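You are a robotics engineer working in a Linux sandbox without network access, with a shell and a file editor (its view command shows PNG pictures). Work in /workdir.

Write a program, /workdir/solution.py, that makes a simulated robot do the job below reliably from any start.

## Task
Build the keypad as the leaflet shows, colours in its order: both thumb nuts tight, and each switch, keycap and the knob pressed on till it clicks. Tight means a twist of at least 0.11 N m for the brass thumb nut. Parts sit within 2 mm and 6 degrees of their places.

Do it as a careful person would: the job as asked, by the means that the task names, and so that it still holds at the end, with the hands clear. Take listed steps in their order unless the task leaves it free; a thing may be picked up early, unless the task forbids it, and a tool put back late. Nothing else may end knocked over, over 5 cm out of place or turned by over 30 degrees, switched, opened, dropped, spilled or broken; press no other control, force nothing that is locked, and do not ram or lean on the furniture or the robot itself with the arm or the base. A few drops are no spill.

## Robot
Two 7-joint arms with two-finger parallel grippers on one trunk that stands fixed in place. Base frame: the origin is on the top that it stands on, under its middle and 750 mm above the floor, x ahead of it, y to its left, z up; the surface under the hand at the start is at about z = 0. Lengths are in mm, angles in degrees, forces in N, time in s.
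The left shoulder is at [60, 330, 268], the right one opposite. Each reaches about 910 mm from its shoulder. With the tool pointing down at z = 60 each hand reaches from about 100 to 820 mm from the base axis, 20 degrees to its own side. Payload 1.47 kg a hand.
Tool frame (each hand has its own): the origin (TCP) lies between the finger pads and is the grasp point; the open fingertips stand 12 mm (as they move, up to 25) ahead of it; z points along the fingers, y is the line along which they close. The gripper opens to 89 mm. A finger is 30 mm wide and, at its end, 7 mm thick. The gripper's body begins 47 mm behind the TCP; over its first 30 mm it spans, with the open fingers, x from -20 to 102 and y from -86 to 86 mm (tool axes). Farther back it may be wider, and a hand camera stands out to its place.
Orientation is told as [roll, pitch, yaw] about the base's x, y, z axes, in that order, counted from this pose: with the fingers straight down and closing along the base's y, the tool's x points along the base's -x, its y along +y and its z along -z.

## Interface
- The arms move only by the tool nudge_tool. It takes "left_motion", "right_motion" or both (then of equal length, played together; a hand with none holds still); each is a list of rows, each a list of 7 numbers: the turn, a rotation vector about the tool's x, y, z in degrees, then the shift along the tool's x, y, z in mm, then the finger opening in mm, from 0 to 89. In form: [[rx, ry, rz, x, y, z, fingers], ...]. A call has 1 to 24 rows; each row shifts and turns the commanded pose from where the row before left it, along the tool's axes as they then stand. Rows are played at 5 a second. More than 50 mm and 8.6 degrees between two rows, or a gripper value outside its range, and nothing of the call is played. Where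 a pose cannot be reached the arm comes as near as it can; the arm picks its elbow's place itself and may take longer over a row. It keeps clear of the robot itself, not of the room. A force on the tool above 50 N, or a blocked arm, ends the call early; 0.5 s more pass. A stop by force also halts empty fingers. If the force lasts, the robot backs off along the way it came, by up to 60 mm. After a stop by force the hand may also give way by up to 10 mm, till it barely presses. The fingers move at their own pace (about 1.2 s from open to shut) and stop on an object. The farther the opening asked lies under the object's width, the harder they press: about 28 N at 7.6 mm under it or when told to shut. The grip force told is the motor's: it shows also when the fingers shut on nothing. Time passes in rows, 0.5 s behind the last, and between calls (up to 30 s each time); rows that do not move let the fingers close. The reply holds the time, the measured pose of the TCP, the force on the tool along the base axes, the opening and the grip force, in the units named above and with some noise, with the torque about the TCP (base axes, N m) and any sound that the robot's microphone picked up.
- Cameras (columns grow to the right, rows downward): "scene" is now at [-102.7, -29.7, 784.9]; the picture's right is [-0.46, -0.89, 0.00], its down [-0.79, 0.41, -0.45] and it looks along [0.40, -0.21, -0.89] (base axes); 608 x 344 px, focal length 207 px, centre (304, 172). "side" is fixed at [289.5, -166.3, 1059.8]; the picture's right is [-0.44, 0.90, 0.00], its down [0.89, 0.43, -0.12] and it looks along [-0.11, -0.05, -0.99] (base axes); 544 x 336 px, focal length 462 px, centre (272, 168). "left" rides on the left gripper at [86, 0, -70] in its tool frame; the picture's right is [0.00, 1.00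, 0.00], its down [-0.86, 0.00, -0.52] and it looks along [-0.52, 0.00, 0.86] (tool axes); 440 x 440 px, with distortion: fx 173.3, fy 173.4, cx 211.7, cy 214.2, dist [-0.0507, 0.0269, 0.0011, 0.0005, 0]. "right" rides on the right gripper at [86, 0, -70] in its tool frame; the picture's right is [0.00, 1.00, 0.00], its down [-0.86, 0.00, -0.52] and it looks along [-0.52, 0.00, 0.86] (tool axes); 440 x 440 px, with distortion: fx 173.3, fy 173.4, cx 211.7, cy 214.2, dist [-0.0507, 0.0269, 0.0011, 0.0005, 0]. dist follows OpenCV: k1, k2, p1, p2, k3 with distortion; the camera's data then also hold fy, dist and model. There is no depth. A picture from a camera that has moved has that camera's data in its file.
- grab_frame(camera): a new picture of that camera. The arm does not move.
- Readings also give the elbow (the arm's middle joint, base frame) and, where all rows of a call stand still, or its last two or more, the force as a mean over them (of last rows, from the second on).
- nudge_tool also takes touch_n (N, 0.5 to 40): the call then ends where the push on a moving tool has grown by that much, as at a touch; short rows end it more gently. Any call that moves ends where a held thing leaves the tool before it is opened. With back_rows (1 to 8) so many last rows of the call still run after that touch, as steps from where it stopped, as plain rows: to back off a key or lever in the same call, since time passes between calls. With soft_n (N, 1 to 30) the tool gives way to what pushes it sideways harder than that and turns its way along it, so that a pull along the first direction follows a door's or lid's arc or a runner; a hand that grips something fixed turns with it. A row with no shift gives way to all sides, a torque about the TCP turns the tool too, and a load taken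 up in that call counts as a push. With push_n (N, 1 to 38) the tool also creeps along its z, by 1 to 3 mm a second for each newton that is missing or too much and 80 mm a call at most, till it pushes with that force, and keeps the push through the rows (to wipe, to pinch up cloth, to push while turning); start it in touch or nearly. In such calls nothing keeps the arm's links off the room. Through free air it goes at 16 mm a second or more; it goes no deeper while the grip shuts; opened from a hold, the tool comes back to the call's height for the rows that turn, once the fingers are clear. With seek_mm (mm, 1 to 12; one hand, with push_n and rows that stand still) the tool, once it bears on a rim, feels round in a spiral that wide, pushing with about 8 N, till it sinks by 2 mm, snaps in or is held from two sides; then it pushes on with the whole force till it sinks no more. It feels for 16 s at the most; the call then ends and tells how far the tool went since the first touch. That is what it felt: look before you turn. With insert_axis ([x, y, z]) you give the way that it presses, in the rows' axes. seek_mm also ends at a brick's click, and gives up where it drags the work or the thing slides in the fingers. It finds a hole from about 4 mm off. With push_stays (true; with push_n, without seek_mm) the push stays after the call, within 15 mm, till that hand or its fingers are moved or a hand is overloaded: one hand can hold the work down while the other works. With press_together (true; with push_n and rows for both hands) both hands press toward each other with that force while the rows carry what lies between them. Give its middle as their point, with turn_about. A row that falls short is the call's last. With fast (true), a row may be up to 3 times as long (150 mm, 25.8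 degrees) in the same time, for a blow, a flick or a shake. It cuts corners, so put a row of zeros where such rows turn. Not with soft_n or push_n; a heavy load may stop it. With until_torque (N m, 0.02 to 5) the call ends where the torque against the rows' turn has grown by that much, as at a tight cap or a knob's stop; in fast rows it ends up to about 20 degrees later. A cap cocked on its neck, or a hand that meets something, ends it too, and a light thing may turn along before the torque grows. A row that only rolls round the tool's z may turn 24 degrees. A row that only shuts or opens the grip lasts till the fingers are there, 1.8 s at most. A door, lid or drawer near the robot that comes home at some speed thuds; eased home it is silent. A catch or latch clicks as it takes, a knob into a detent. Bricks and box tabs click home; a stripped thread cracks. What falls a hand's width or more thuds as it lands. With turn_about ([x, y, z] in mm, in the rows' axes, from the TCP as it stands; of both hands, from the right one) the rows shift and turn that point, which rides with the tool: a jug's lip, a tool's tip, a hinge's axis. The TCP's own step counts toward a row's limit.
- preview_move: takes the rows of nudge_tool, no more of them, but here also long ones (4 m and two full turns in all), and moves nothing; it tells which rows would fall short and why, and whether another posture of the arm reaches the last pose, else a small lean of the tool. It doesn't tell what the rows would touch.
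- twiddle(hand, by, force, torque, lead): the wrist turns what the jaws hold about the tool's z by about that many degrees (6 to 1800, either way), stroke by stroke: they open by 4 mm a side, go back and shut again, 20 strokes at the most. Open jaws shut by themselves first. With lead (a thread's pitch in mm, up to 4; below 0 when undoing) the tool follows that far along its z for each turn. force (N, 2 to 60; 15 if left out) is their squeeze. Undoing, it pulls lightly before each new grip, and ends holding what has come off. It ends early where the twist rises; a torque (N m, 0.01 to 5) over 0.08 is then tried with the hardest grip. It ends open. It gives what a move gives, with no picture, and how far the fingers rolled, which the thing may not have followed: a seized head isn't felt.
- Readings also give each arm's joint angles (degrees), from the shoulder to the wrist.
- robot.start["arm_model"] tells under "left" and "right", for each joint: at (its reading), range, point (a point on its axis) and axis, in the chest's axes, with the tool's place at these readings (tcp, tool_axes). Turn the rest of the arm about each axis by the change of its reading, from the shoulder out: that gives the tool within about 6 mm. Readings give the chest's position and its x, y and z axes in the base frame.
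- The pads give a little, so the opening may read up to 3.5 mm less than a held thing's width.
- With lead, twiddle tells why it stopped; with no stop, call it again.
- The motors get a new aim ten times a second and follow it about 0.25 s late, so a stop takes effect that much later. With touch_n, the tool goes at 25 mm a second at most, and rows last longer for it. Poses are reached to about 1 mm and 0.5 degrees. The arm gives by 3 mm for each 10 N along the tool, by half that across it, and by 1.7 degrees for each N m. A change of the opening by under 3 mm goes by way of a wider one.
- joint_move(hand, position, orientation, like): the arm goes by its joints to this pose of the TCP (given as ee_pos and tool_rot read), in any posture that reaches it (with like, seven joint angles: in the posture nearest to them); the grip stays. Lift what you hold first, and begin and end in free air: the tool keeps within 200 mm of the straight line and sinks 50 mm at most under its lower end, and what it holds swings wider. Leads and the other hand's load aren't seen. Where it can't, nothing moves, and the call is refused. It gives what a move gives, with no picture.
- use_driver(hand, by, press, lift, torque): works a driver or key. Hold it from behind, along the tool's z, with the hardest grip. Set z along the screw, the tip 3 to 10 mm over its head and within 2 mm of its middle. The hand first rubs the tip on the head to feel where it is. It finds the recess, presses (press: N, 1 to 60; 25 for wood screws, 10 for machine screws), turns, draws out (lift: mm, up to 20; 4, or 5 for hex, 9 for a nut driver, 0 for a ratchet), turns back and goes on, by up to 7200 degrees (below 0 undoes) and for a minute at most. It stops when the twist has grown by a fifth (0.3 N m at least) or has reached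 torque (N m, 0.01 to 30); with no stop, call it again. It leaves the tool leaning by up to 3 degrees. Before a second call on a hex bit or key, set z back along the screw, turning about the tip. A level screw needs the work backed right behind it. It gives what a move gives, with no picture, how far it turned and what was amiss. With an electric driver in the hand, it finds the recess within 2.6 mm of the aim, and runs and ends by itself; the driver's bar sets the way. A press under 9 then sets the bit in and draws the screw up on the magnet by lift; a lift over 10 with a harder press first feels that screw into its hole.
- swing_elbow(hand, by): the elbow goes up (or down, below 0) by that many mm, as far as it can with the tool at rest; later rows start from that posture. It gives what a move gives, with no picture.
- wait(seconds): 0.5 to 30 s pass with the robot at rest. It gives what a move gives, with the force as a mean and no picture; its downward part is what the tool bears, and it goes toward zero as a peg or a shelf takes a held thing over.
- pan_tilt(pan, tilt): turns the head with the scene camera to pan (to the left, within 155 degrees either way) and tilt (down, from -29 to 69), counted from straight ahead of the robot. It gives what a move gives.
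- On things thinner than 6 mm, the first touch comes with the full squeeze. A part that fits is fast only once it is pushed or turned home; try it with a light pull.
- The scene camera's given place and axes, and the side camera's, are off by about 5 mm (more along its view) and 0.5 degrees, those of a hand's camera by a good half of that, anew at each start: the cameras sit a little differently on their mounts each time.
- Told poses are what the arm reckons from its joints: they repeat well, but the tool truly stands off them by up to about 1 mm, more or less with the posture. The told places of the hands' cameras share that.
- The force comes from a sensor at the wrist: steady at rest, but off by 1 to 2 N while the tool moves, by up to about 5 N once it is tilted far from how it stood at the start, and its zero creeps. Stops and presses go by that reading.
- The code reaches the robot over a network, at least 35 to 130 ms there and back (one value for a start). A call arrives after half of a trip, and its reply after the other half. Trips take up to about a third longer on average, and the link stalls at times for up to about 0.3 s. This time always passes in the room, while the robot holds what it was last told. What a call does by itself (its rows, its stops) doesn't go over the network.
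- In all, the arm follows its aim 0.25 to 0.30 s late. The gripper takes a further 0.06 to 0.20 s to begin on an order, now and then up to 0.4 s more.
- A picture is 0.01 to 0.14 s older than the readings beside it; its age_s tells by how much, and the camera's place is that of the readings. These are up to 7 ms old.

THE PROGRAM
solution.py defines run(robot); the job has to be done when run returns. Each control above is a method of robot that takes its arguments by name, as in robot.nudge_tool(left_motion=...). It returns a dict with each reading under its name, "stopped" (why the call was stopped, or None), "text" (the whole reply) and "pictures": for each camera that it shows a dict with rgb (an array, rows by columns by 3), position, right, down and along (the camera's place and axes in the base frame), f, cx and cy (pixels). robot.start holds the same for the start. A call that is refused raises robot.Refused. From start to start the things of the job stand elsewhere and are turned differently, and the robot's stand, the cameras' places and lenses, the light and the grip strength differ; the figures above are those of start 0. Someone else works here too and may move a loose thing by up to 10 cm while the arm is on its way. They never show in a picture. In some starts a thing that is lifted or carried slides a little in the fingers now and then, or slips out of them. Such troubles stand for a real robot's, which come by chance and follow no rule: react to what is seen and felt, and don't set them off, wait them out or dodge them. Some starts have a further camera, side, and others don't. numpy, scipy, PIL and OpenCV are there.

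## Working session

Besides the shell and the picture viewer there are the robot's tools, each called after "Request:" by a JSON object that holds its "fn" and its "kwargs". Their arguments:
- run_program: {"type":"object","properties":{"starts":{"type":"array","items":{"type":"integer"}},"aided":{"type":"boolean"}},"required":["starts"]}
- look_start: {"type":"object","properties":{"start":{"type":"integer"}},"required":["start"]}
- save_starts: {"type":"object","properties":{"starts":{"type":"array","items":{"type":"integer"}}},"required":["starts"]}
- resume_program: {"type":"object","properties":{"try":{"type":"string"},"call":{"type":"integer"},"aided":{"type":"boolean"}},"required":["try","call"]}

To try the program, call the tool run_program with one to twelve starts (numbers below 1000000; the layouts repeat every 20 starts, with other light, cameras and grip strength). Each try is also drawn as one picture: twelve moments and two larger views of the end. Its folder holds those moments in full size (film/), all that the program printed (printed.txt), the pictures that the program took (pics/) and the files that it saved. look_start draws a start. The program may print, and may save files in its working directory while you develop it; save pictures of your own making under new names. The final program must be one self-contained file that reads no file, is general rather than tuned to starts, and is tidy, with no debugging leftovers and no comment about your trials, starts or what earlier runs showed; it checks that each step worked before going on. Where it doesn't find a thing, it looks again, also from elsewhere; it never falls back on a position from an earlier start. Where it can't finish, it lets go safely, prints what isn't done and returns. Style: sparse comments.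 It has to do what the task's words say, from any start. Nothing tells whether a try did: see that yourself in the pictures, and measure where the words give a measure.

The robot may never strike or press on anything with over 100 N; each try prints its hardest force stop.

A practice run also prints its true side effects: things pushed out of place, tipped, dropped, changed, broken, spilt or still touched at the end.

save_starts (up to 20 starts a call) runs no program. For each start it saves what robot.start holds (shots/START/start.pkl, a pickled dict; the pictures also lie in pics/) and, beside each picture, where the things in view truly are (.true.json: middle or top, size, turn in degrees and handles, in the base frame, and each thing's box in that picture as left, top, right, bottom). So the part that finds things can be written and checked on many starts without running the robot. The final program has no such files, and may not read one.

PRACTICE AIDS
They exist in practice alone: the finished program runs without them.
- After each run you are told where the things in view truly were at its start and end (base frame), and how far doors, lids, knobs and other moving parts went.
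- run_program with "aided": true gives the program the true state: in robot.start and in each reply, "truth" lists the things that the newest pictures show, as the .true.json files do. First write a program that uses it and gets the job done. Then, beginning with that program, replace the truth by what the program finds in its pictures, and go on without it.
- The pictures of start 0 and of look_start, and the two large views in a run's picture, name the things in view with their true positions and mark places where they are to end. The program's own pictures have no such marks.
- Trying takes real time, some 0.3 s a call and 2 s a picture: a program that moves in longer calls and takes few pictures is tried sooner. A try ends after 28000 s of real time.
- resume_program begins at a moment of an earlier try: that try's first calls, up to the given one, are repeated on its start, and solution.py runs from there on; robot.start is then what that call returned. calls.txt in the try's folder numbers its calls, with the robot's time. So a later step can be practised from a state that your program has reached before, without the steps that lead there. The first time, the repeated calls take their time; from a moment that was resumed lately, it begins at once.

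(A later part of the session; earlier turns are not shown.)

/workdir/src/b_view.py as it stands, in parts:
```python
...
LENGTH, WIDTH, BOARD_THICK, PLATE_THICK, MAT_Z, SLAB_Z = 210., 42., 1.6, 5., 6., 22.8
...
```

Request:
{"fn": "run_program", "kwargs": {"starts": [0,2,4,5,11,15,16,19], "aided": true}}

```text
start 0: the program ran to its end; ended at 917 s after 606 calls; force stops 6, the hardest at 68 N; side effects: usb adapter tipped; jumper plug tipped; strap roll tipped; keyboard was pushed out of place; wood plug was pushed out of place; jumper plug was pushed out of place; picture: runs/022_start0/film.png
truly, at the start (base frame, mm): circuit board middle [199.0, -160.0, 26.0], turned -90.0 degrees; switch plate middle [199.0, -410.0, 19.0], turned -90.0 degrees; brass thumb nut middle [175.0, 0.0, 12.0], turned -63.0 degrees; brass thumb nut middle [201.0, -565.0, 12.0], turned -90.0 degrees; green key switch middle [309.0, -490.0, 14.0], turned -86.0 degrees; green keycap middle [276.0, -83.0, 12.0], turned 24.0 degrees; red key switch middle [242.0, -92.0, 14.0], turned 170.0 degrees; red keycap middle [248.0, -432.0, 12.0], turned 23.0 degrees; yellow key switch middle [259.0, -490.0, 14.0], turned -81.0 degrees; yellow keycap middle [262.0, 36.0, 12.0], turned 127.0 degrees; blue key switch middle [310.0, -120.0, 14.0], turned 56.0 degrees; blue keycap middle [319.0, -421.0, 12.0], turned 42.0 degrees; white key switch middle [306.0, 12.0, 14.0], turned -25.0 degrees; white keycap middle [309.0, -540.0, 12.0], turned -96.0 degrees; purple key switch middle [259.0, -540.0, 14.0], turned -100.0 degrees; purple keycap middle [217.0, -28.0, 12.0], turned -18.0 degrees
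truly, at the end (base frame, mm): circuit board middle [314.0, -292.0, 34.0], turned -104.0 degrees; switch plate middle [315.0, -292.0, 28.0], turned -104.0 degrees; brass thumb nut middle [135.0, 16.0, 6.0], turned 2.0 degrees; brass thumb nut middle [201.0, -565.0, 12.0], turned -90.0 degrees; green key switch middle [309.0, -490.0, 14.0], turned -86.0 degrees; green keycap middle [135.0, -12.0, 6.0], turned 138.0 degrees; red key switch middle [129.0, -141.0, 7.0], turned 150.0 degrees; red keycap middle [248.0, -432.0, 12.0], turned 23.0 degrees; yellow key switch middle [259.0, -490.0, 14.0], turned -81.0 degrees; yellow keycap middle [177.0, 85.0, 6.0], turned 67.0 degrees; blue key switch middle [286.0, 257.0, 8.0], turned -42.0 degrees; blue keycap middle [319.0, -421.0, 12.0], turned 42.0 degrees; white key switch middle [124.0, 92.0, 8.0], turned -19.0 degrees; white keycap middle [309.0, -540.0, 12.0], turned -96.0 degrees; purple key switch middle [259.0, -540.0, 14.0], turned -100.0 degrees; purple keycap middle [152.0, 17.0, 6.0], turned -11.0 degrees
FAILED reading the leaflet
FAILED a thumb nut
FAILED a thumb nut
Traceback (most recent call last):
  File "solution.py", line 1523, in guarded
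    try: f()
         ~^^
  File "solution.py", line 1442, in build
    self.attempt('a thumb nut', self.screw_on, x)
    ~~~~~~~~~~~~^^^^^^^^^^^^^^^^^^^^^^^^^^^^^^^^^
  File "solution.py", line 1538, in attempt
    if 'board' in title or 'plate' in title or R.clock > 900: raise Trouble(title)
                                                              ^^^^^^^^^^^^^^^^^^^^
<run_path>.Trouble: a thumb nut

clock 917.2

start 2: the program ran to its end; ended at 1425 s after 953 calls; force stops 0; side effects: none; picture: runs/022_start2/film.png
truly, at the start (base frame, mm): circuit board middle [168.0, 47.0, 16.0], turned -96.0 degrees; switch plate middle [199.0, -310.0, 19.0], turned -90.0 degrees; brass thumb nut middle [266.0, -31.0, 12.0], turned -115.0 degrees; brass thumb nut middle [250.0, -383.0, 12.0], turned -137.0 degrees; green key switch middle [309.0, -390.0, 14.0], turned -86.0 degrees; green keycap middle [320.0, 138.0, 12.0], turned -23.0 degrees; red key switch middle [309.0, 70.0, 14.0], turned -97.0 degrees; red keycap middle [259.0, -340.0, 12.0], turned -83.0 degrees; yellow key switch middle [259.0, -424.0, 14.0], turned -2.0 degrees; yellow keycap middle [188.0, -176.0, 12.0], turned 19.0 degrees; blue key switch middle [235.0, -105.0, 14.0], turned -140.0 degrees; blue keycap middle [309.0, -340.0, 12.0], turned -87.0 degrees; white key switch middle [110.0, -114.0, 8.0], turned 121.0 degrees; white keycap middle [309.0, -440.0, 12.0], turned -96.0 degrees; purple key switch middle [231.0, -455.0, 14.0], turned 18.0 degrees; purple keycap middle [282.0, 133.0, 12.0], turned 88.0 degrees
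truly, at the end (base frame, mm): circuit board middle [293.0, -187.0, 34.0], turned -90.0 degrees; switch plate middle [294.0, -187.0, 28.0], turned -90.0 degrees; brass thumb nut middle [293.0, -279.0, 36.0], turned -62.0 degrees; brass thumb nut middle [293.0, -93.0, 36.0], turned -131.0 degrees; green key switch middle [294.0, -121.0, 34.0], turned 90.0 degrees; green keycap middle [294.0, -121.0, 43.0], turned -90.0 degrees; red key switch middle [294.0, -140.0, 34.0], turned 0.0 degrees; red keycap middle [294.0, -140.0, 43.0], turned 180.0 degrees; yellow key switch middle [294.0, -159.0, 34.0], turned 180.0 degrees; yellow keycap middle [294.0, -159.0, 43.0], turned -90.0 degrees; blue key switch middle [235.0, -105.0, 14.0], turned -140.0 degrees; blue keycap middle [294.0, -180.0, 37.0], turned 0.0 degrees; white key switch middle [110.0, -114.0, 8.0], turned 121.0 degrees; white keycap middle [309.0, -440.0, 12.0], turned -96.0 degrees; purple key switch middle [294.0, -216.0, 34.0], turned 0.0 degrees; purple keycap middle [282.0, 133.0, 12.0], turned 88.0 degrees
FAILED the blue switch
FAILED the white switch
FAILED the blue keycap
Traceback (most recent call last):
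  File "solution.py", line 1523, in guarded
    try: f()
         ~^^
  File "solution.py", line 1444, in build
    self.attempt(f'the {name}', self.snap_on, name, x)
    ~~~~~~~~~~~~^^^^^^^^^^^^^^^^^^^^^^^^^^^^^^^^^^^^^^
  File "solution.py", line 1538, in attempt
    if 'board' in title or 'plate' in title or R.clock > 900: raise Trouble(title)
                                                              ^^^^^^^^^^^^^^^^^^^^
<run_path>.Trouble: the blue keycap

clock 1425.4

start 4: the program ran to its end; ended at 1205 s after 811 calls; force stops 0; side effects: none; picture: runs/022_start4/film.png
truly, at the start (base frame, mm): circuit board middle [191.0, -36.0, 22.0], turned 86.0 degrees; switch plate middle [199.0, -410.0, 19.0], turned -90.0 degrees; brass thumb nut middle [157.0, -1.0, 6.0], turned 6.0 degrees; brass thumb nut middle [201.0, -565.0, 12.0], turned -90.0 degrees; green key switch middle [309.0, -490.0, 14.0], turned -86.0 degrees; green keycap middle [307.0, 30.0, 12.0], turned 41.0 degrees; red key switch middle [271.0, -2.0, 14.0], turned 81.0 degrees; red keycap middle [259.0, -440.0, 12.0], turned -83.0 degrees; yellow key switch middle [259.0, -490.0, 14.0], turned -81.0 degrees; yellow keycap middle [287.0, -65.0, 12.0], turned 51.0 degrees; blue key switch middle [266.0, 65.0, 7.0], turned -8.0 degrees; blue keycap middle [298.0, -445.0, 12.0], turned 118.0 degrees; white key switch middle [322.0, -18.0, 14.0], turned -154.0 degrees; white keycap middle [319.0, -560.0, 12.0], turned -142.0 degrees; purple key switch middle [259.0, -540.0, 14.0], turned -100.0 degrees; purple keycap middle [257.0, -127.0, 12.0], turned 137.0 degrees
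truly, at the end (base frame, mm): circuit board middle [292.0, -284.0, 34.0], turned -90.0 degrees; switch plate middle [292.0, -284.0, 28.0], turned -90.0 degrees; brass thumb nut middle [292.0, -378.0, 36.0], turned -4.0 degrees; brass thumb nut middle [292.0, -192.0, 36.0], turned -16.0 degrees; green key switch middle [292.0, -218.0, 34.0], turned 0.0 degrees; green keycap middle [292.0, -218.0, 43.0], turned 90.0 degrees; red key switch middle [292.0, -237.0, 34.0], turned 180.0 degrees; red keycap middle [292.0, -237.0, 43.0], turned 0.0 degrees; yellow key switch middle [292.0, -256.0, 34.0], turned 0.0 degrees; yellow keycap middle [292.0, -256.0, 43.0], turned 0.0 degrees; blue key switch middle [292.0, -275.0, 34.0], turned 90.0 degrees; blue keycap middle [292.0, -275.0, 43.0], turned 180.0 degrees; white key switch middle [292.0, -295.0, 34.0], turned -90.0 degrees; white keycap middle [292.0, -295.0, 43.0], turned -90.0 degrees; purple key switch middle [222.0, -300.0, 14.0], turned -180.0 degrees; purple keycap middle [222.0, -300.0, 24.0], turned -179.0 degrees
FAILED the purple keycap
Traceback (most recent call last):
  File "solution.py", line 1523, in guarded
    try: f()
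         ~^^
  File "solution.py", line 1444, in build
    self.attempt(f'the {name}', self.snap_on, name, x)
    ~~~~~~~~~~~~^^^^^^^^^^^^^^^^^^^^^^^^^^^^^^^^^^^^^^
  File "solution.py", line 1538, in attempt
    if 'board' in title or 'plate' in title or R.clock > 900: raise Trouble(title)
                                                              ^^^^^^^^^^^^^^^^^^^^
<run_path>.Trouble: the purple keycap

clock 1204.9

start 5: the program ran to its end; ended at 862 s after 514 calls; force stops 2, the hardest at 50 N; side effects: usb adapter tipped; strap roll tipped; hard drive was pushed out of place; card reader was pushed out of place; steel rod was pushed out of place; speaker was pushed out of place; picture: runs/022_start5/film.png
truly, at the start (base frame, mm): circuit board middle [186.0, -149.0, 26.0], turned 104.0 degrees; switch plate middle [199.0, -410.0, 19.0], turned -90.0 degrees; brass thumb nut middle [249.0, 57.0, 8.0], turned -2.0 degrees; brass thumb nut middle [201.0, -565.0, 12.0], turned -90.0 degrees; green key switch middle [309.0, -490.0, 14.0], turned -86.0 degrees; green keycap middle [245.0, -68.0, 12.0], turned 21.0 degrees; red key switch middle [286.0, -27.0, 14.0], turned -43.0 degrees; red keycap middle [259.0, -440.0, 12.0], turned -83.0 degrees; yellow key switch middle [259.0, -490.0, 14.0], turned -81.0 degrees; yellow keycap middle [287.0, 15.0, 12.0], turned -4.0 degrees; blue key switch middle [193.0, -13.0, 14.0], turned -50.0 degrees; blue keycap middle [309.0, -440.0, 12.0], turned -87.0 degrees; white key switch middle [309.0, -130.0, 14.0], turned -84.0 degrees; white keycap middle [309.0, -540.0, 12.0], turned -96.0 degrees; purple key switch middle [259.0, -540.0, 14.0], turned -100.0 degrees; purple keycap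 middle [236.0, 2.0, 12.0], turned -99.0 degrees
truly, at the end (base frame, mm): circuit board middle [292.0, -285.0, 34.0], turned -90.0 degrees; switch plate middle [292.0, -284.0, 28.0], turned -90.0 degrees; brass thumb nut middle [249.0, 57.0, 8.0], turned -2.0 degrees; brass thumb nut middle [201.0, -565.0, 12.0], turned -90.0 degrees; green key switch middle [309.0, -490.0, 14.0], turned -86.0 degrees; green keycap middle [243.0, -68.0, 12.0], turned 22.0 degrees; red key switch middle [241.0, -17.0, 14.0], turned 30.0 degrees; red keycap middle [259.0, -440.0, 12.0], turned -83.0 degrees; yellow key switch middle [259.0, -490.0, 14.0], turned -81.0 degrees; yellow keycap middle [237.0, 40.0, 12.0], turned -78.0 degrees; blue key switch middle [191.0, -13.0, 14.0], turned -50.0 degrees; blue keycap middle [309.0, -440.0, 12.0], turned -87.0 degrees; white key switch middle [307.0, -130.0, 14.0], turned -84.0 degrees; white keycap middle [309.0, -540.0, 12.0], turned -96.0 degrees; purple key switch middle [259.0, -540.0, 14.0], turned -100.0 degrees; purple keycap middle [230.0, 5.0, 12.0], turned -102.0 degrees
FAILED reading the leaflet
FAILED a thumb nut
FAILED a thumb nut
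Traceback (most recent call last):
  File "solution.py", line 1523, in guarded
    try: f()
         ~^^
  File "solution.py", line 1443, in build
    for name, x in [(f'{colour} {kind}', x) for kind in ('switch', 'keycap') for colour, x in zip(order, HOLES)] + [('black knob', ENCODER)]:
                                                                                              ~~~^^^^^^^^^^^^^^
TypeError: 'NoneType' object is not iterable

clock 862.0

start 11: the program ran to its end; ended at 94 s after 84 calls; force stops 1, the hardest at 50 N; side effects: strap roll tipped; jack plug was pushed out of place; wood plug was pushed out of place; strap roll was pushed out of place; speaker was pushed out of place; jack plug was pushed out of place; picture: runs/022_start11/film.png
truly, at the start (base frame, mm): circuit board middle [158.0, -170.0, 15.0], turned -92.0 degrees; switch plate middle [199.0, -410.0, 19.0], turned -90.0 degrees; brass thumb nut middle [320.0, -88.0, 12.0], turned 48.0 degrees; brass thumb nut middle [201.0, -565.0, 12.0], turned -90.0 degrees; green key switch middle [309.0, -490.0, 14.0], turned -86.0 degrees; green keycap middle [257.0, 37.0, 12.0], turned 22.0 degrees; red key switch middle [210.0, -224.0, 14.0], turned 10.0 degrees; red keycap middle [259.0, -440.0, 12.0], turned -83.0 degrees; yellow key switch middle [259.0, -490.0, 14.0], turned -81.0 degrees; yellow keycap middle [161.0, 33.0, 10.0], turned -142.0 degrees; blue key switch middle [325.0, 40.0, 14.0], turned -21.0 degrees; blue keycap middle [309.0, -440.0, 12.0], turned -87.0 degrees; white key switch middle [236.0, -172.0, 14.0], turned 156.0 degrees; white keycap middle [321.0, -564.0, 12.0], turned -66.0 degrees; purple key switch middle [278.0,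 -556.0, 14.0], turned -80.0 degrees; purple keycap middle [240.0, -112.0, 12.0], turned 13.0 degrees
truly, at the end (base frame, mm): circuit board middle [102.0, -187.0, 15.0], turned -82.0 degrees; switch plate middle [177.0, -421.0, 19.0], turned -83.0 degrees; brass thumb nut middle [185.0, -91.0, 12.0], turned 133.0 degrees; brass thumb nut middle [198.0, -574.0, 12.0], turned -82.0 degrees; green key switch middle [297.0, -486.0, 14.0], turned -78.0 degrees; green keycap middle [47.0, 60.0, 6.0], turned -15.0 degrees; red key switch middle [168.0, -234.0, 14.0], turned 17.0 degrees; red keycap middle [240.0, -443.0, 12.0], turned -75.0 degrees; yellow key switch middle [247.0, -493.0, 14.0], turned -73.0 degrees; yellow keycap middle [37.0, 22.0, 6.0], turned 165.0 degrees; blue key switch middle [68.0, 138.0, 8.0], turned -15.0 degrees; blue keycap middle [290.0, -437.0, 12.0], turned -79.0 degrees; white key switch middle [189.0, -179.0, 14.0], turned 163.0 degrees; white keycap middle [317.0, -559.0, 12.0], turned -58.0 degrees; purple key switch middle [274.0, -556.0, 14.0], turned -72.0 degrees; purple keycap middle [186.0, -119.0, 12.0], turned 21.0 degrees
FAILED reading the leaflet
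FAILED the board
Traceback (most recent call last):
  File "solution.py", line 1523, in guarded
    try: f()
         ~^^
  File "solution.py", line 1439, in build
    self.attempt('the board', self.mount_board)
    ~~~~~~~~~~~~^^^^^^^^^^^^^^^^^^^^^^^^^^^^^^^
  File "solution.py", line 1538, in attempt
    if 'board' in title or 'plate' in title or R.clock > 900: raise Trouble(title)
                                                              ^^^^^^^^^^^^^^^^^^^^
<run_path>.Trouble: the board

clock 94.1

start 15: the program ran to its end; ended at 222 s after 189 calls; force stops 0; side effects: none; picture: runs/022_start15/film.png
truly, at the start (base frame, mm): circuit board middle [317.0, 122.0, 23.0], turned -175.0 degrees; switch plate middle [199.0, -310.0, 19.0], turned -90.0 degrees; brass thumb nut middle [247.0, 86.0, 12.0], turned -90.0 degrees; brass thumb nut middle [207.0, -440.0, 12.0], turned -60.0 degrees; green key switch middle [309.0, -390.0, 14.0], turned -86.0 degrees; green keycap middle [159.0, -20.0, 9.0], turned 3.0 degrees; red key switch middle [145.0, 143.0, 7.0], turned 60.0 degrees; red keycap middle [259.0, -340.0, 12.0], turned -83.0 degrees; yellow key switch middle [259.0, -390.0, 14.0], turned -81.0 degrees; yellow keycap middle [263.0, 155.0, 9.0], turned -11.0 degrees; blue key switch middle [307.0, 37.0, 14.0], turned -109.0 degrees; blue keycap middle [324.0, -354.0, 12.0], turned -173.0 degrees; white key switch middle [187.0, -176.0, 14.0], turned 89.0 degrees; white keycap middle [309.0, -440.0, 12.0], turned -96.0 degrees; purple key switch middle [259.0, -440.0, 14.0], turned -100.0 degrees; purple keycap middle [254.0, -18.0, 12.0], turned 44.0 degrees
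truly, at the end (base frame, mm): circuit board middle [317.0, 122.0, 23.0], turned -175.0 degrees; switch plate middle [199.0, -310.0, 19.0], turned -90.0 degrees; brass thumb nut middle [247.0, 86.0, 12.0], turned -90.0 degrees; brass thumb nut middle [207.0, -440.0, 12.0], turned -60.0 degrees; green key switch middle [309.0, -390.0, 14.0], turned -86.0 degrees; green keycap middle [159.0, -20.0, 9.0], turned 3.0 degrees; red key switch middle [145.0, 143.0, 7.0], turned 60.0 degrees; red keycap middle [259.0, -340.0, 12.0], turned -83.0 degrees; yellow key switch middle [259.0, -390.0, 14.0], turned -81.0 degrees; yellow keycap middle [263.0, 155.0, 9.0], turned -11.0 degrees; blue key switch middle [307.0, 37.0, 14.0], turned -109.0 degrees; blue keycap middle [324.0, -354.0, 12.0], turned -173.0 degrees; white key switch middle [187.0, -176.0, 14.0], turned 89.0 degrees; white keycap middle [309.0, -440.0, 12.0], turned -96.0 degrees; purple key switch middle [259.0, -440.0, 14.0], turned -100.0 degrees; purple keycap middle [254.0, -18.0, 12.0], turned 44.0 degrees
FAILED the board
Traceback (most recent call last):
  File "solution.py", line 1523, in guarded
    try: f()
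         ~^^
  File "solution.py", line 1439, in build
    self.attempt('the board', self.mount_board)
    ~~~~~~~~~~~~^^^^^^^^^^^^^^^^^^^^^^^^^^^^^^^
  File "solution.py", line 1538, in attempt
    if 'board' in title or 'plate' in title or R.clock > 900: raise Trouble(title)
                                                              ^^^^^^^^^^^^^^^^^^^^
<run_path>.Trouble: the board

clock 222.3

start 16: the program ran to its end; ended at 980 s after 691 calls; force stops 0; side effects: none; picture: runs/022_start16/film.png
truly, at the start (base frame, mm): circuit board middle [159.0, 26.0, 15.0], turned 91.0 degrees; switch plate middle [199.0, -310.0, 19.0], turned -90.0 degrees; brass thumb nut middle [290.0, -21.0, 12.0], turned -46.0 degrees; brass thumb nut middle [251.0, -446.0, 12.0], turned 27.0 degrees; green key switch middle [177.0, -462.0, 14.0], turned -126.0 degrees; green keycap middle [219.0, -112.0, 12.0], turned 101.0 degrees; red key switch middle [325.0, 75.0, 14.0], turned 28.0 degrees; red keycap middle [192.0, -167.0, 12.0], turned -68.0 degrees; yellow key switch middle [261.0, -333.0, 14.0], turned -138.0 degrees; yellow keycap middle [156.0, -117.0, 9.0], turned -159.0 degrees; blue key switch middle [230.0, -182.0, 14.0], turned -145.0 degrees; blue keycap middle [309.0, -340.0, 12.0], turned -87.0 degrees; white key switch middle [226.0, -76.0, 14.0], turned 47.0 degrees; white keycap middle [312.0, -378.0, 12.0], turned 60.0 degrees; purple key switch middle [271.0, -400.0, 14.0], turned 169.0 degrees; purple keycap middle [283.0, 139.0, 12.0], turned -64.0 degrees
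truly, at the end (base frame, mm): circuit board middle [293.0, -186.0, 34.0], turned -90.0 degrees; switch plate middle [293.0, -186.0, 28.0], turned -90.0 degrees; brass thumb nut middle [293.0, -93.0, 47.0], turned 17.0 degrees; green key switch middle [177.0, -462.0, 14.0], turned -126.0 degrees; green keycap middle [219.0, -113.0, 12.0], turned 101.0 degrees; red key switch middle [325.0, 75.0, 14.0], turned 28.0 degrees; red keycap middle [192.0, -167.0, 12.0], turned -68.0 degrees; yellow key switch middle [261.0, -333.0, 14.0], turned -138.0 degrees; yellow keycap middle [156.0, -117.0, 9.0], turned -163.0 degrees; blue key switch middle [230.0, -182.0, 14.0], turned -145.0 degrees; blue keycap middle [309.0, -340.0, 12.0], turned -87.0 degrees; white key switch middle [226.0, -76.0, 14.0], turned 47.0 degrees; white keycap middle [312.0, -378.0, 12.0], turned 60.0 degrees; purple key switch middle [271.0, -400.0, 14.0], turned 169.0 degrees; purple keycap middle [283.0, 139.0, 12.0], turned -64.0 degrees; volume knob middle [231.0, -499.0, 14.0], turned -81.0 degrees
FAILED a thumb nut
Traceback (most recent call last):
  File "solution.py", line 1523, in guarded
    try: f()
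         ~^^
  File "solution.py", line 1442, in build
    self.attempt('a thumb nut', self.screw_on, x)
    ~~~~~~~~~~~~^^^^^^^^^^^^^^^^^^^^^^^^^^^^^^^^^
  File "solution.py", line 1538, in attempt
    if 'board' in title or 'plate' in title or R.clock > 900: raise Trouble(title)
                                                              ^^^^^^^^^^^^^^^^^^^^
<run_path>.Trouble: a thumb nut

clock 980.2

start 19: the program ran to its end; ended at 976 s after 678 calls; force stops 0; side effects: none; picture: runs/022_start19/film.png
truly, at the start (base frame, mm): circuit board middle [176.0, -73.0, 16.0], turned 5.0 degrees; switch plate middle [199.0, -410.0, 19.0], turned -90.0 degrees; brass thumb nut middle [319.0, 39.0, 12.0], turned -116.0 degrees; brass thumb nut middle [176.0, -556.0, 12.0], turned 19.0 degrees; green key switch middle [309.0, -490.0, 14.0], turned -86.0 degrees; green keycap middle [243.0, 42.0, 12.0], turned -20.0 degrees; red key switch middle [316.0, -70.0, 14.0], turned -31.0 degrees; red keycap middle [242.0, -421.0, 12.0], turned 6.0 degrees; yellow key switch middle [273.0, -481.0, 14.0], turned 118.0 degrees; yellow keycap middle [191.0, 29.0, 12.0], turned 45.0 degrees; blue key switch middle [216.0, -158.0, 14.0], turned -141.0 degrees; blue keycap middle [309.0, -440.0, 12.0], turned -87.0 degrees; white key switch middle [325.0, -115.0, 14.0], turned -105.0 degrees; white keycap middle [309.0, -540.0, 12.0], turned -96.0 degrees; purple key switch middle [227.0, -563.0, 14.0], turned -108.0 degrees; purple keycap middle [261.0, 0.0, 12.0], turned -40.0 degrees
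truly, at the end (base frame, mm): circuit board middle [293.0, -287.0, 34.0], turned -90.0 degrees; switch plate middle [292.0, -287.0, 28.0], turned -90.0 degrees; brass thumb nut middle [293.0, -379.0, 36.0], turned -57.0 degrees; brass thumb nut middle [293.0, -193.0, 36.0], turned 55.0 degrees; green key switch middle [292.0, -221.0, 34.0], turned 180.0 degrees; green keycap middle [292.0, -221.0, 43.0], turned -180.0 degrees; red key switch middle [292.0, -240.0, 34.0], turned 90.0 degrees; red keycap middle [292.0, -240.0, 43.0], turned 90.0 degrees; yellow key switch middle [292.0, -259.0, 34.0], turned 180.0 degrees; yellow keycap middle [292.0, -259.0, 43.0], turned 0.0 degrees; blue key switch middle [292.0, -278.0, 34.0], turned 180.0 degrees; blue keycap middle [292.0, -278.0, 43.0], turned -90.0 degrees; white key switch middle [292.0, -297.0, 34.0], turned 0.0 degrees; white keycap middle [309.0, -540.0, 12.0], turned -96.0 degrees; purple key switch middle [293.0, -316.0, 34.0], turned 0.0 degrees; purple keycap middle [261.0, 0.0, 12.0], turned -40.0 degrees
FAILED the white keycap
Traceback (most recent call last):
  File "solution.py", line 1523, in guarded
    try: f()
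         ~^^
  File "solution.py", line 1444, in build
    self.attempt(f'the {name}', self.snap_on, name, x)
    ~~~~~~~~~~~~^^^^^^^^^^^^^^^^^^^^^^^^^^^^^^^^^^^^^^
  File "solution.py", line 1538, in attempt
    if 'board' in title or 'plate' in title or R.clock > 900: raise Trouble(title)
                                                              ^^^^^^^^^^^^^^^^^^^^
<run_path>.Trouble: the white keycap

clock 975.9
```

```bash
cd /workdir; for s in 0 5 11; do echo "-- $s"; sed 's/  */ /g;s/\[ /[/g;s/ \]/]/g' runs/022_start$s/log.txt | cut -c1-200 | head -14; done
```

```text
-- 0
 7 #4 == finding the case
 27 #20 explore 2.4 [293.21 -285. 22.8] -90.08 0.94 [430.75 -547.88 6.] [0.52 2.78 1.79 -0.38 0.32 0.01] 8
 27 #20 == reading the leaflet
 38 #29 TROUBLE reading the leaflet the leaflet could not be read
 38 #29 RECOVER
 46 #38 TROUBLE reading the leaflet the leaflet could not be read
 46 #38 RECOVER
 54 #47 TROUBLE reading the leaflet the leaflet could not be read
 54 #47 RECOVER
 54 #47 == the board
 56 #48 * joint_move {} [243.9, -105.6, 102.8] [-0.9, -1.5, -1.2] heard: pop, pop | stopped : the force on the tool passed its limit at 54 N (the readings are from after the stop)
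 60 #50 * joint_move {} [234.5, -97.2, 177.0] [-0.3, -1.2, 0.0] stopped : the force on the tool passed its limit at 66 N (the readings are from after the stop)
 62 #52 * joint_move {} [225.0, -78.9, 249.3] [0.9, -2.1, 3.2] stopped : the force on the tool passed its limit at 50 N (the readings are from after the stop)
 66 #53 * joint_move {} [274.7, -118.3, 205.0] [-2.7, 0.1, 12.3] heard: click | stopped : the force on the tool passed its limit at 67 N (the readings are from after the stop)
-- 5
 9 #4 == finding the case
 28 #20 explore 2.4 [292.93 -284.88 22.8] -90.07 0.89 [424.69 -547.96 6.] [2.89 3.14 -1.73 -0.16 0.06 -0.02] 8
 28 #20 == reading the leaflet
 39 #29 TROUBLE reading the leaflet the leaflet could not be read
 39 #29 RECOVER
 47 #38 TROUBLE reading the leaflet the leaflet could not be read
 47 #38 RECOVER
 53 #47 TROUBLE reading the leaflet the leaflet could not be read
 53 #47 RECOVER
 53 #47 == the board
 56 #48 * joint_move {} [323.0, -124.2, 107.4] [-1.7, -4.1, 1.0] heard: pop, pop | stopped : the force on the tool passed its limit at 50 N (the readings are from after the stop)
 58 #50 * joint_move {} [309.7, -116.6, 183.5] [-1.3, -4.3, 1.7] stopped : the force on the tool passed its limit at 50 N (the readings are from after the stop)
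 69 #57 measure 0.58 [183.92 -149.17 17.58] -76.2 0.88 0.93 ([184.0, -149.0, 26.0], 104.0, 0)
 69 #57 plan 0.05 [58.9 0.01 26.22] (12, 26) flip False yaw -256.12
-- 11
 8 #4 == finding the case
 26 #20 explore 2.49 [292.63 -284.59 22.8] -89.98 0.88 [430.63 -549.11 6.] [-0.63 2.03 5.63 0.16 0.23 -0.1] 8
 26 #20 == reading the leaflet
 35 #28 TROUBLE reading the leaflet the leaflet could not be read
 35 #28 RECOVER
 42 #37 TROUBLE reading the leaflet the leaflet could not be read
 42 #37 RECOVER
 50 #46 TROUBLE reading the leaflet the leaflet could not be read
 50 #46 RECOVER
 50 #46 == the board
 54 #47 * joint_move {} [115.9, -96.7, 89.7] [0.2, 0.2, 0.0] heard: pop
 61 #52 measure 0.56 [149.93 -181.21 11.62] -94.76 5.54 0.16 ([102.0, -187.0, 15.0], -82.0, 12)
 77 #67 * joint_move {} [155.2, -90.5, 88.7] [5.8, -4.1, -2.3] stopped : the force on the tool passed its limit at 50 N (the readings are from after the stop)
 82 #72 measure 0.59 [103.3 -186.51 6.2] -82.01 13.07 0.96 ([102.0, -187.0, 15.0], -82.0, 12)
```

```bash
cd /workdir; cat > lg1.sh <<'E'
#!/bin/bash
# lg1.sh RUN START FROM TO [EXCLUDE] [WIDTH]
awk -v a=$3 -v b=$4 '$1>=a && $1<=b' runs/$(printf %03d $1)_start$2/log.txt | grep -vE "${5:-^$}" | sed 's/  */ /g;s/\[ /[/g;s/ \]/]/g;s/^ //' | cut -c1-${6:-170}
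E
chmod +x lg1.sh; ./lg1.sh 22 19 30 470 '^$' 420
```

```text
35 #24 leaflet 0.17 ('green', 'red', 'yellow', 'blue', 'white', 'purple')
35 #24 == the board
44 #32 measure 0.7 [175.86 -72.27 7.85] -175.56 0.73 0.9 ([176.0, -73.0, 16.0], 5.0, 0)
44 #32 plan 0.04 [58.9 0. 26.22] (12, 26) flip False yaw 4.43
50 #38 sight [293.62 -285.22 22.96] -90.05 0.93 False
56 #42 refit True [176.04 -72.38 7.96] 4.42 0.35 0.94 ([176.0, -73.0, 16.0], 5.0, 0)
61 #46 took 11.6
64 #48 in hand [-0.27 0.46 0.33] [0. 0.28 -0.41] 0.88 [294.08 -284.83 64.84] ([294.0, -285.0, 73.0], -90.0, 0)
68 #53 settle [0.77 0.07 0.66] [0.17 -0.14 0.44] [-0.32 -0.1 -0.46]
71 #54 * nudge_tool {'touch_n': 3} [294.3, -343.8, 56.1] [-0.4, -0.1, 1.2] stopped in row 10 : touch
76 #60 settle [-0.53 0.37 0.76] [0.09 0.66 0.68] [-0.02 -0.2 0.04]
78 #61 * nudge_tool {'touch_n': 3} [293.5, -343.3, 55.6] [-0.2, 0.2, -0.1] stopped in row 10 : touch
83 #67 settle [-0.73 -0.23 -0.14] [0.25 0.18 -0.04] [0.38 -0.1 -0.06]
86 #68 * nudge_tool {'touch_n': 3} [293.3, -344.5, 55.7] [-0.5, 0.2, 0.7] stopped in row 10 : touch
92 #74 settle [0.27 0.07 0.36] [0.17 0.67 0.36] [0.08 0.1 0.14]
94 #75 * nudge_tool {'touch_n': 3} [293.4, -343.9, 55.0] [0.3, -0.2, -0.4] stopped in row 10 : touch
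94 #75 release [293.4 -343.9 55.] [0.3 -0.2 -0.4] [293.41 -285.02 29.14] 0.12
101 #83 measure 0.4 [293.49 -285.29 25.4] -89.88 1.34 0.49 ([293.0, -286.0, 34.0], -90.0, 0)
101 #83 == the plate
119 #87 fold True
124 #91 measure 0.76 [199.36 -410.02 20.84] -90.13 0.42 0.95 ([199.0, -410.0, 19.0], -90.0, 0)
124 #91 plan 0.68 [-45. 0.03 17.28] (42.0, 60) flip True yaw 89.87
141 #101 sight [293.54 -285.68 25.77] -89.91 0.55 True
145 #104 refit True [199.47 -410.05 20.85] -90.15 0.24 0.94 ([199.0, -410.0, 19.0], -90.0, 0)
152 #108 took 42.0
154 #110 in hand [0.6 0.27 -1.99] [-0. -1.19 -0.2] 0.65 [293.99 -285.78 62.64] ([293.0, -286.0, 63.0], -90.0, 1)
158 #115 settle [0.28 0.4 -0.13] [0.08 -0.65 0.51] [-0.09 0. -0.19]
161 #116 release [293.6 -330.3 50.] [0.2 -0.4 -0.1] [293.72 -285.54 31.02] 0.21
168 #124 measure 0.75 [293.29 -285.72 30.58] -90.04 0.25 0.86 ([293.0, -286.0, 28.0], -90.0, 0)
168 #124 == a thumb nut
188 #141 REFUSED joint_move {'position': [140, 166, 120], 'orientation': [0, 0, 90], 'like': [69, 44, 21, 74, 164, -65, 2]} it found no way there; nothing moved
190 #142 REFUSED joint_move {'position': [140, 166, 120], 'orientation': [0, 0, 90], 'like': [69, 44, 21, 74, 164, -65, 2]} it found no way there; nothing moved
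191 #143 REFUSED joint_move {'position': [140, 166, 120], 'orientation': [0, 0, 90], 'like': [69, 44, 21, 74, 164, -65, 2]} it found no way there; nothing moved
192 #144 REFUSED joint_move {'position': [140, 166, 120], 'orientation': [0, 0, 90], 'like': [69, 44, 21, 74, 164, -65, 2]} it found no way there; nothing moved
193 #145 REFUSED joint_move {'position': [140, 166, 120], 'orientation': [0, 0, 90], 'like': [69, 44, 21, 74, 164, -65, 2]} it found no way there; nothing moved
194 #146 REFUSED joint_move {'position': [140, 166, 120], 'orientation': [0, 0, 90], 'like': [69, 44, 21, 74, 164, -65, 2]} it found no way there; nothing moved
195 #147 REFUSED joint_move {'position': [140, 166, 120], 'orientation': [0, 0, 90], 'like': [69, 44, 21, 74, 164, -65, 2]} it found no way there; nothing moved
196 #148 REFUSED joint_move {'position': [140, 166, 120], 'orientation': [0, 0, 90], 'like': [69, 44, 21, 74, 164, -65, 2]} it found no way there; nothing moved
198 #149 REFUSED joint_move {'position': [140, 166, 120], 'orientation': [0, 0, 90], 'like': [69, 44, 21, 74, 164, -65, 2]} it found no way there; nothing moved
200 #150 REFUSED joint_move {'position': [140, 166, 120], 'orientation': [0, 0, 90], 'like': [69, 44, 21, 74, 164, -65, 2]} it found no way there; nothing moved
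201 #151 REFUSED joint_move {'position': [140, 166, 120], 'orientation': [0, 0, 90], 'like': [69, 44, 21, 74, 164, -65, 2]} it found no way there; nothing moved
202 #152 REFUSED joint_move {'position': [140, 166, 120], 'orientation': [0, 0, 90], 'like': [69, 44, 21, 74, 164, -65, 2]} it found no way there; nothing moved
219 #169 search 18.36 (array([251.39833013, -285.04660761, 6.]), 600, 40) 47 [('brass nut', np.float64(0.87), 175, -556), ('yellow keycap', np.float64(0.71), 191, 29), ('blue switch', np.float64(0.82), 216, -157), ('purple switch', np.float64(0.51), 227, -563), ('red keycap', np.float64(0.83), 242, -421), ('green keycap', np.float64(0.79), 243, 42), ('white keycap', np.float64(0.24), 252, -625), ('purple keycap', np.
234 #171 inspect 0.54 brass nut 1 brass nut [175.98 -556.61 11.5] tilt 0 m 0.86 e 0.34 err [-0.02 -0.61 -0.5] 0 0
234 #171 plan 0.93 [0. 0. 23.59] (15.5, np.float64(26.306399999999996)) flip True yaw 28.03
244 #176 confirm True brass nut [176.04 -556.62 11.5] tilt 0 m 0.84 e 0.34 err [0.04 -0.62 -0.5] 0 0
249 #180 took 15.6
254 #184 keypad [292.93 -285.3 30.6] -89.95 0.85 True
254 #184 hold err [-0.26 0.94 0.3] 0 None
260 #190 settle [0.55 0.04 -0.8] [0.47 -0.12 -0.64] [-0. -0.1 -0.25]
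263 #191 push 4 12 [293.3 -191.7 64.3] [-0.8 -0.9 3.9] 35.5
264 #192 push 1 3 [293.3 -191.7 64.3] [0. -0.5 0.6] 35.5
341 #228 * nudge_tool {'until_torque': 0.08} [292.9, -191.8, 58.4] [0.6, -0.3, 0.6] stopped in row 12 : the torque grew by the amount asked
354 #229 * twiddle {'by': 720, 'force': 15, 'torque': 0.17, 'lead': 1.0} [292.7, -191.6, 58.2] [-0.1, -0.3, 0.0] fingers rolled: 17.0 | stopped: the twist at the wrist rose to the torque asked for
354 #229 release [292.7 -191.6 58.2] [-0.1 -0.3 0.] [292.57 -191.37 34.9] 0.1
356 #231 == a thumb nut
358 #233 inspect 0.49 brass nut 1 brass nut [319.39 38.73 11.5] tilt 0 m 0.88 e 0.43 err [0.39 -0.27 -0.5] 0 0
358 #233 plan 0.41 [0. 0. 23.59] (15.5, np.float64(26.306399999999996)) flip True yaw 5.01
362 #236 confirm True brass nut [319.38 38.81 11.5] tilt 0 m 0.86 e 0.43 err [0.38 -0.19 -0.5] 0 0
368 #240 took 16.0
373 #245 keypad [293.34 -286.26 30.6] -89.95 0.97 True
373 #245 hold err [-0.84 0.4 1.6] 0 None
378 #251 settle [-0.12 -0.24 -0.1] [0.23 -0.11 0.16] [-0.2 0. -0.25]
381 #252 push 4 12 [293.5 -379.3 65.4] [-1.1 0.1 4.8] 36.8
383 #253 push 1 3 [293.4 -379.3 65.4] [-0.3 -0.5 0.4] 36.8
455 #289 * nudge_tool {'until_torque': 0.08} [292.7, -379.0, 59.8] [-1.1, 0.1, 0.1] stopped in row 12 : the torque grew by the amount asked
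467 #290 * twiddle {'by': 720, 'force': 15, 'torque': 0.17, 'lead': 1.0} [292.8, -379.0, 59.6] [0.2, -0.2, -0.3] fingers rolled: 20.0 | stopped: the twist at the wrist rose to the torque asked for
467 #290 release [292.8 -379. 59.6] [0.2 -0.2 -0.3] [293.07 -379.34 36.5] 0.4
469 #292 == the green switch
```

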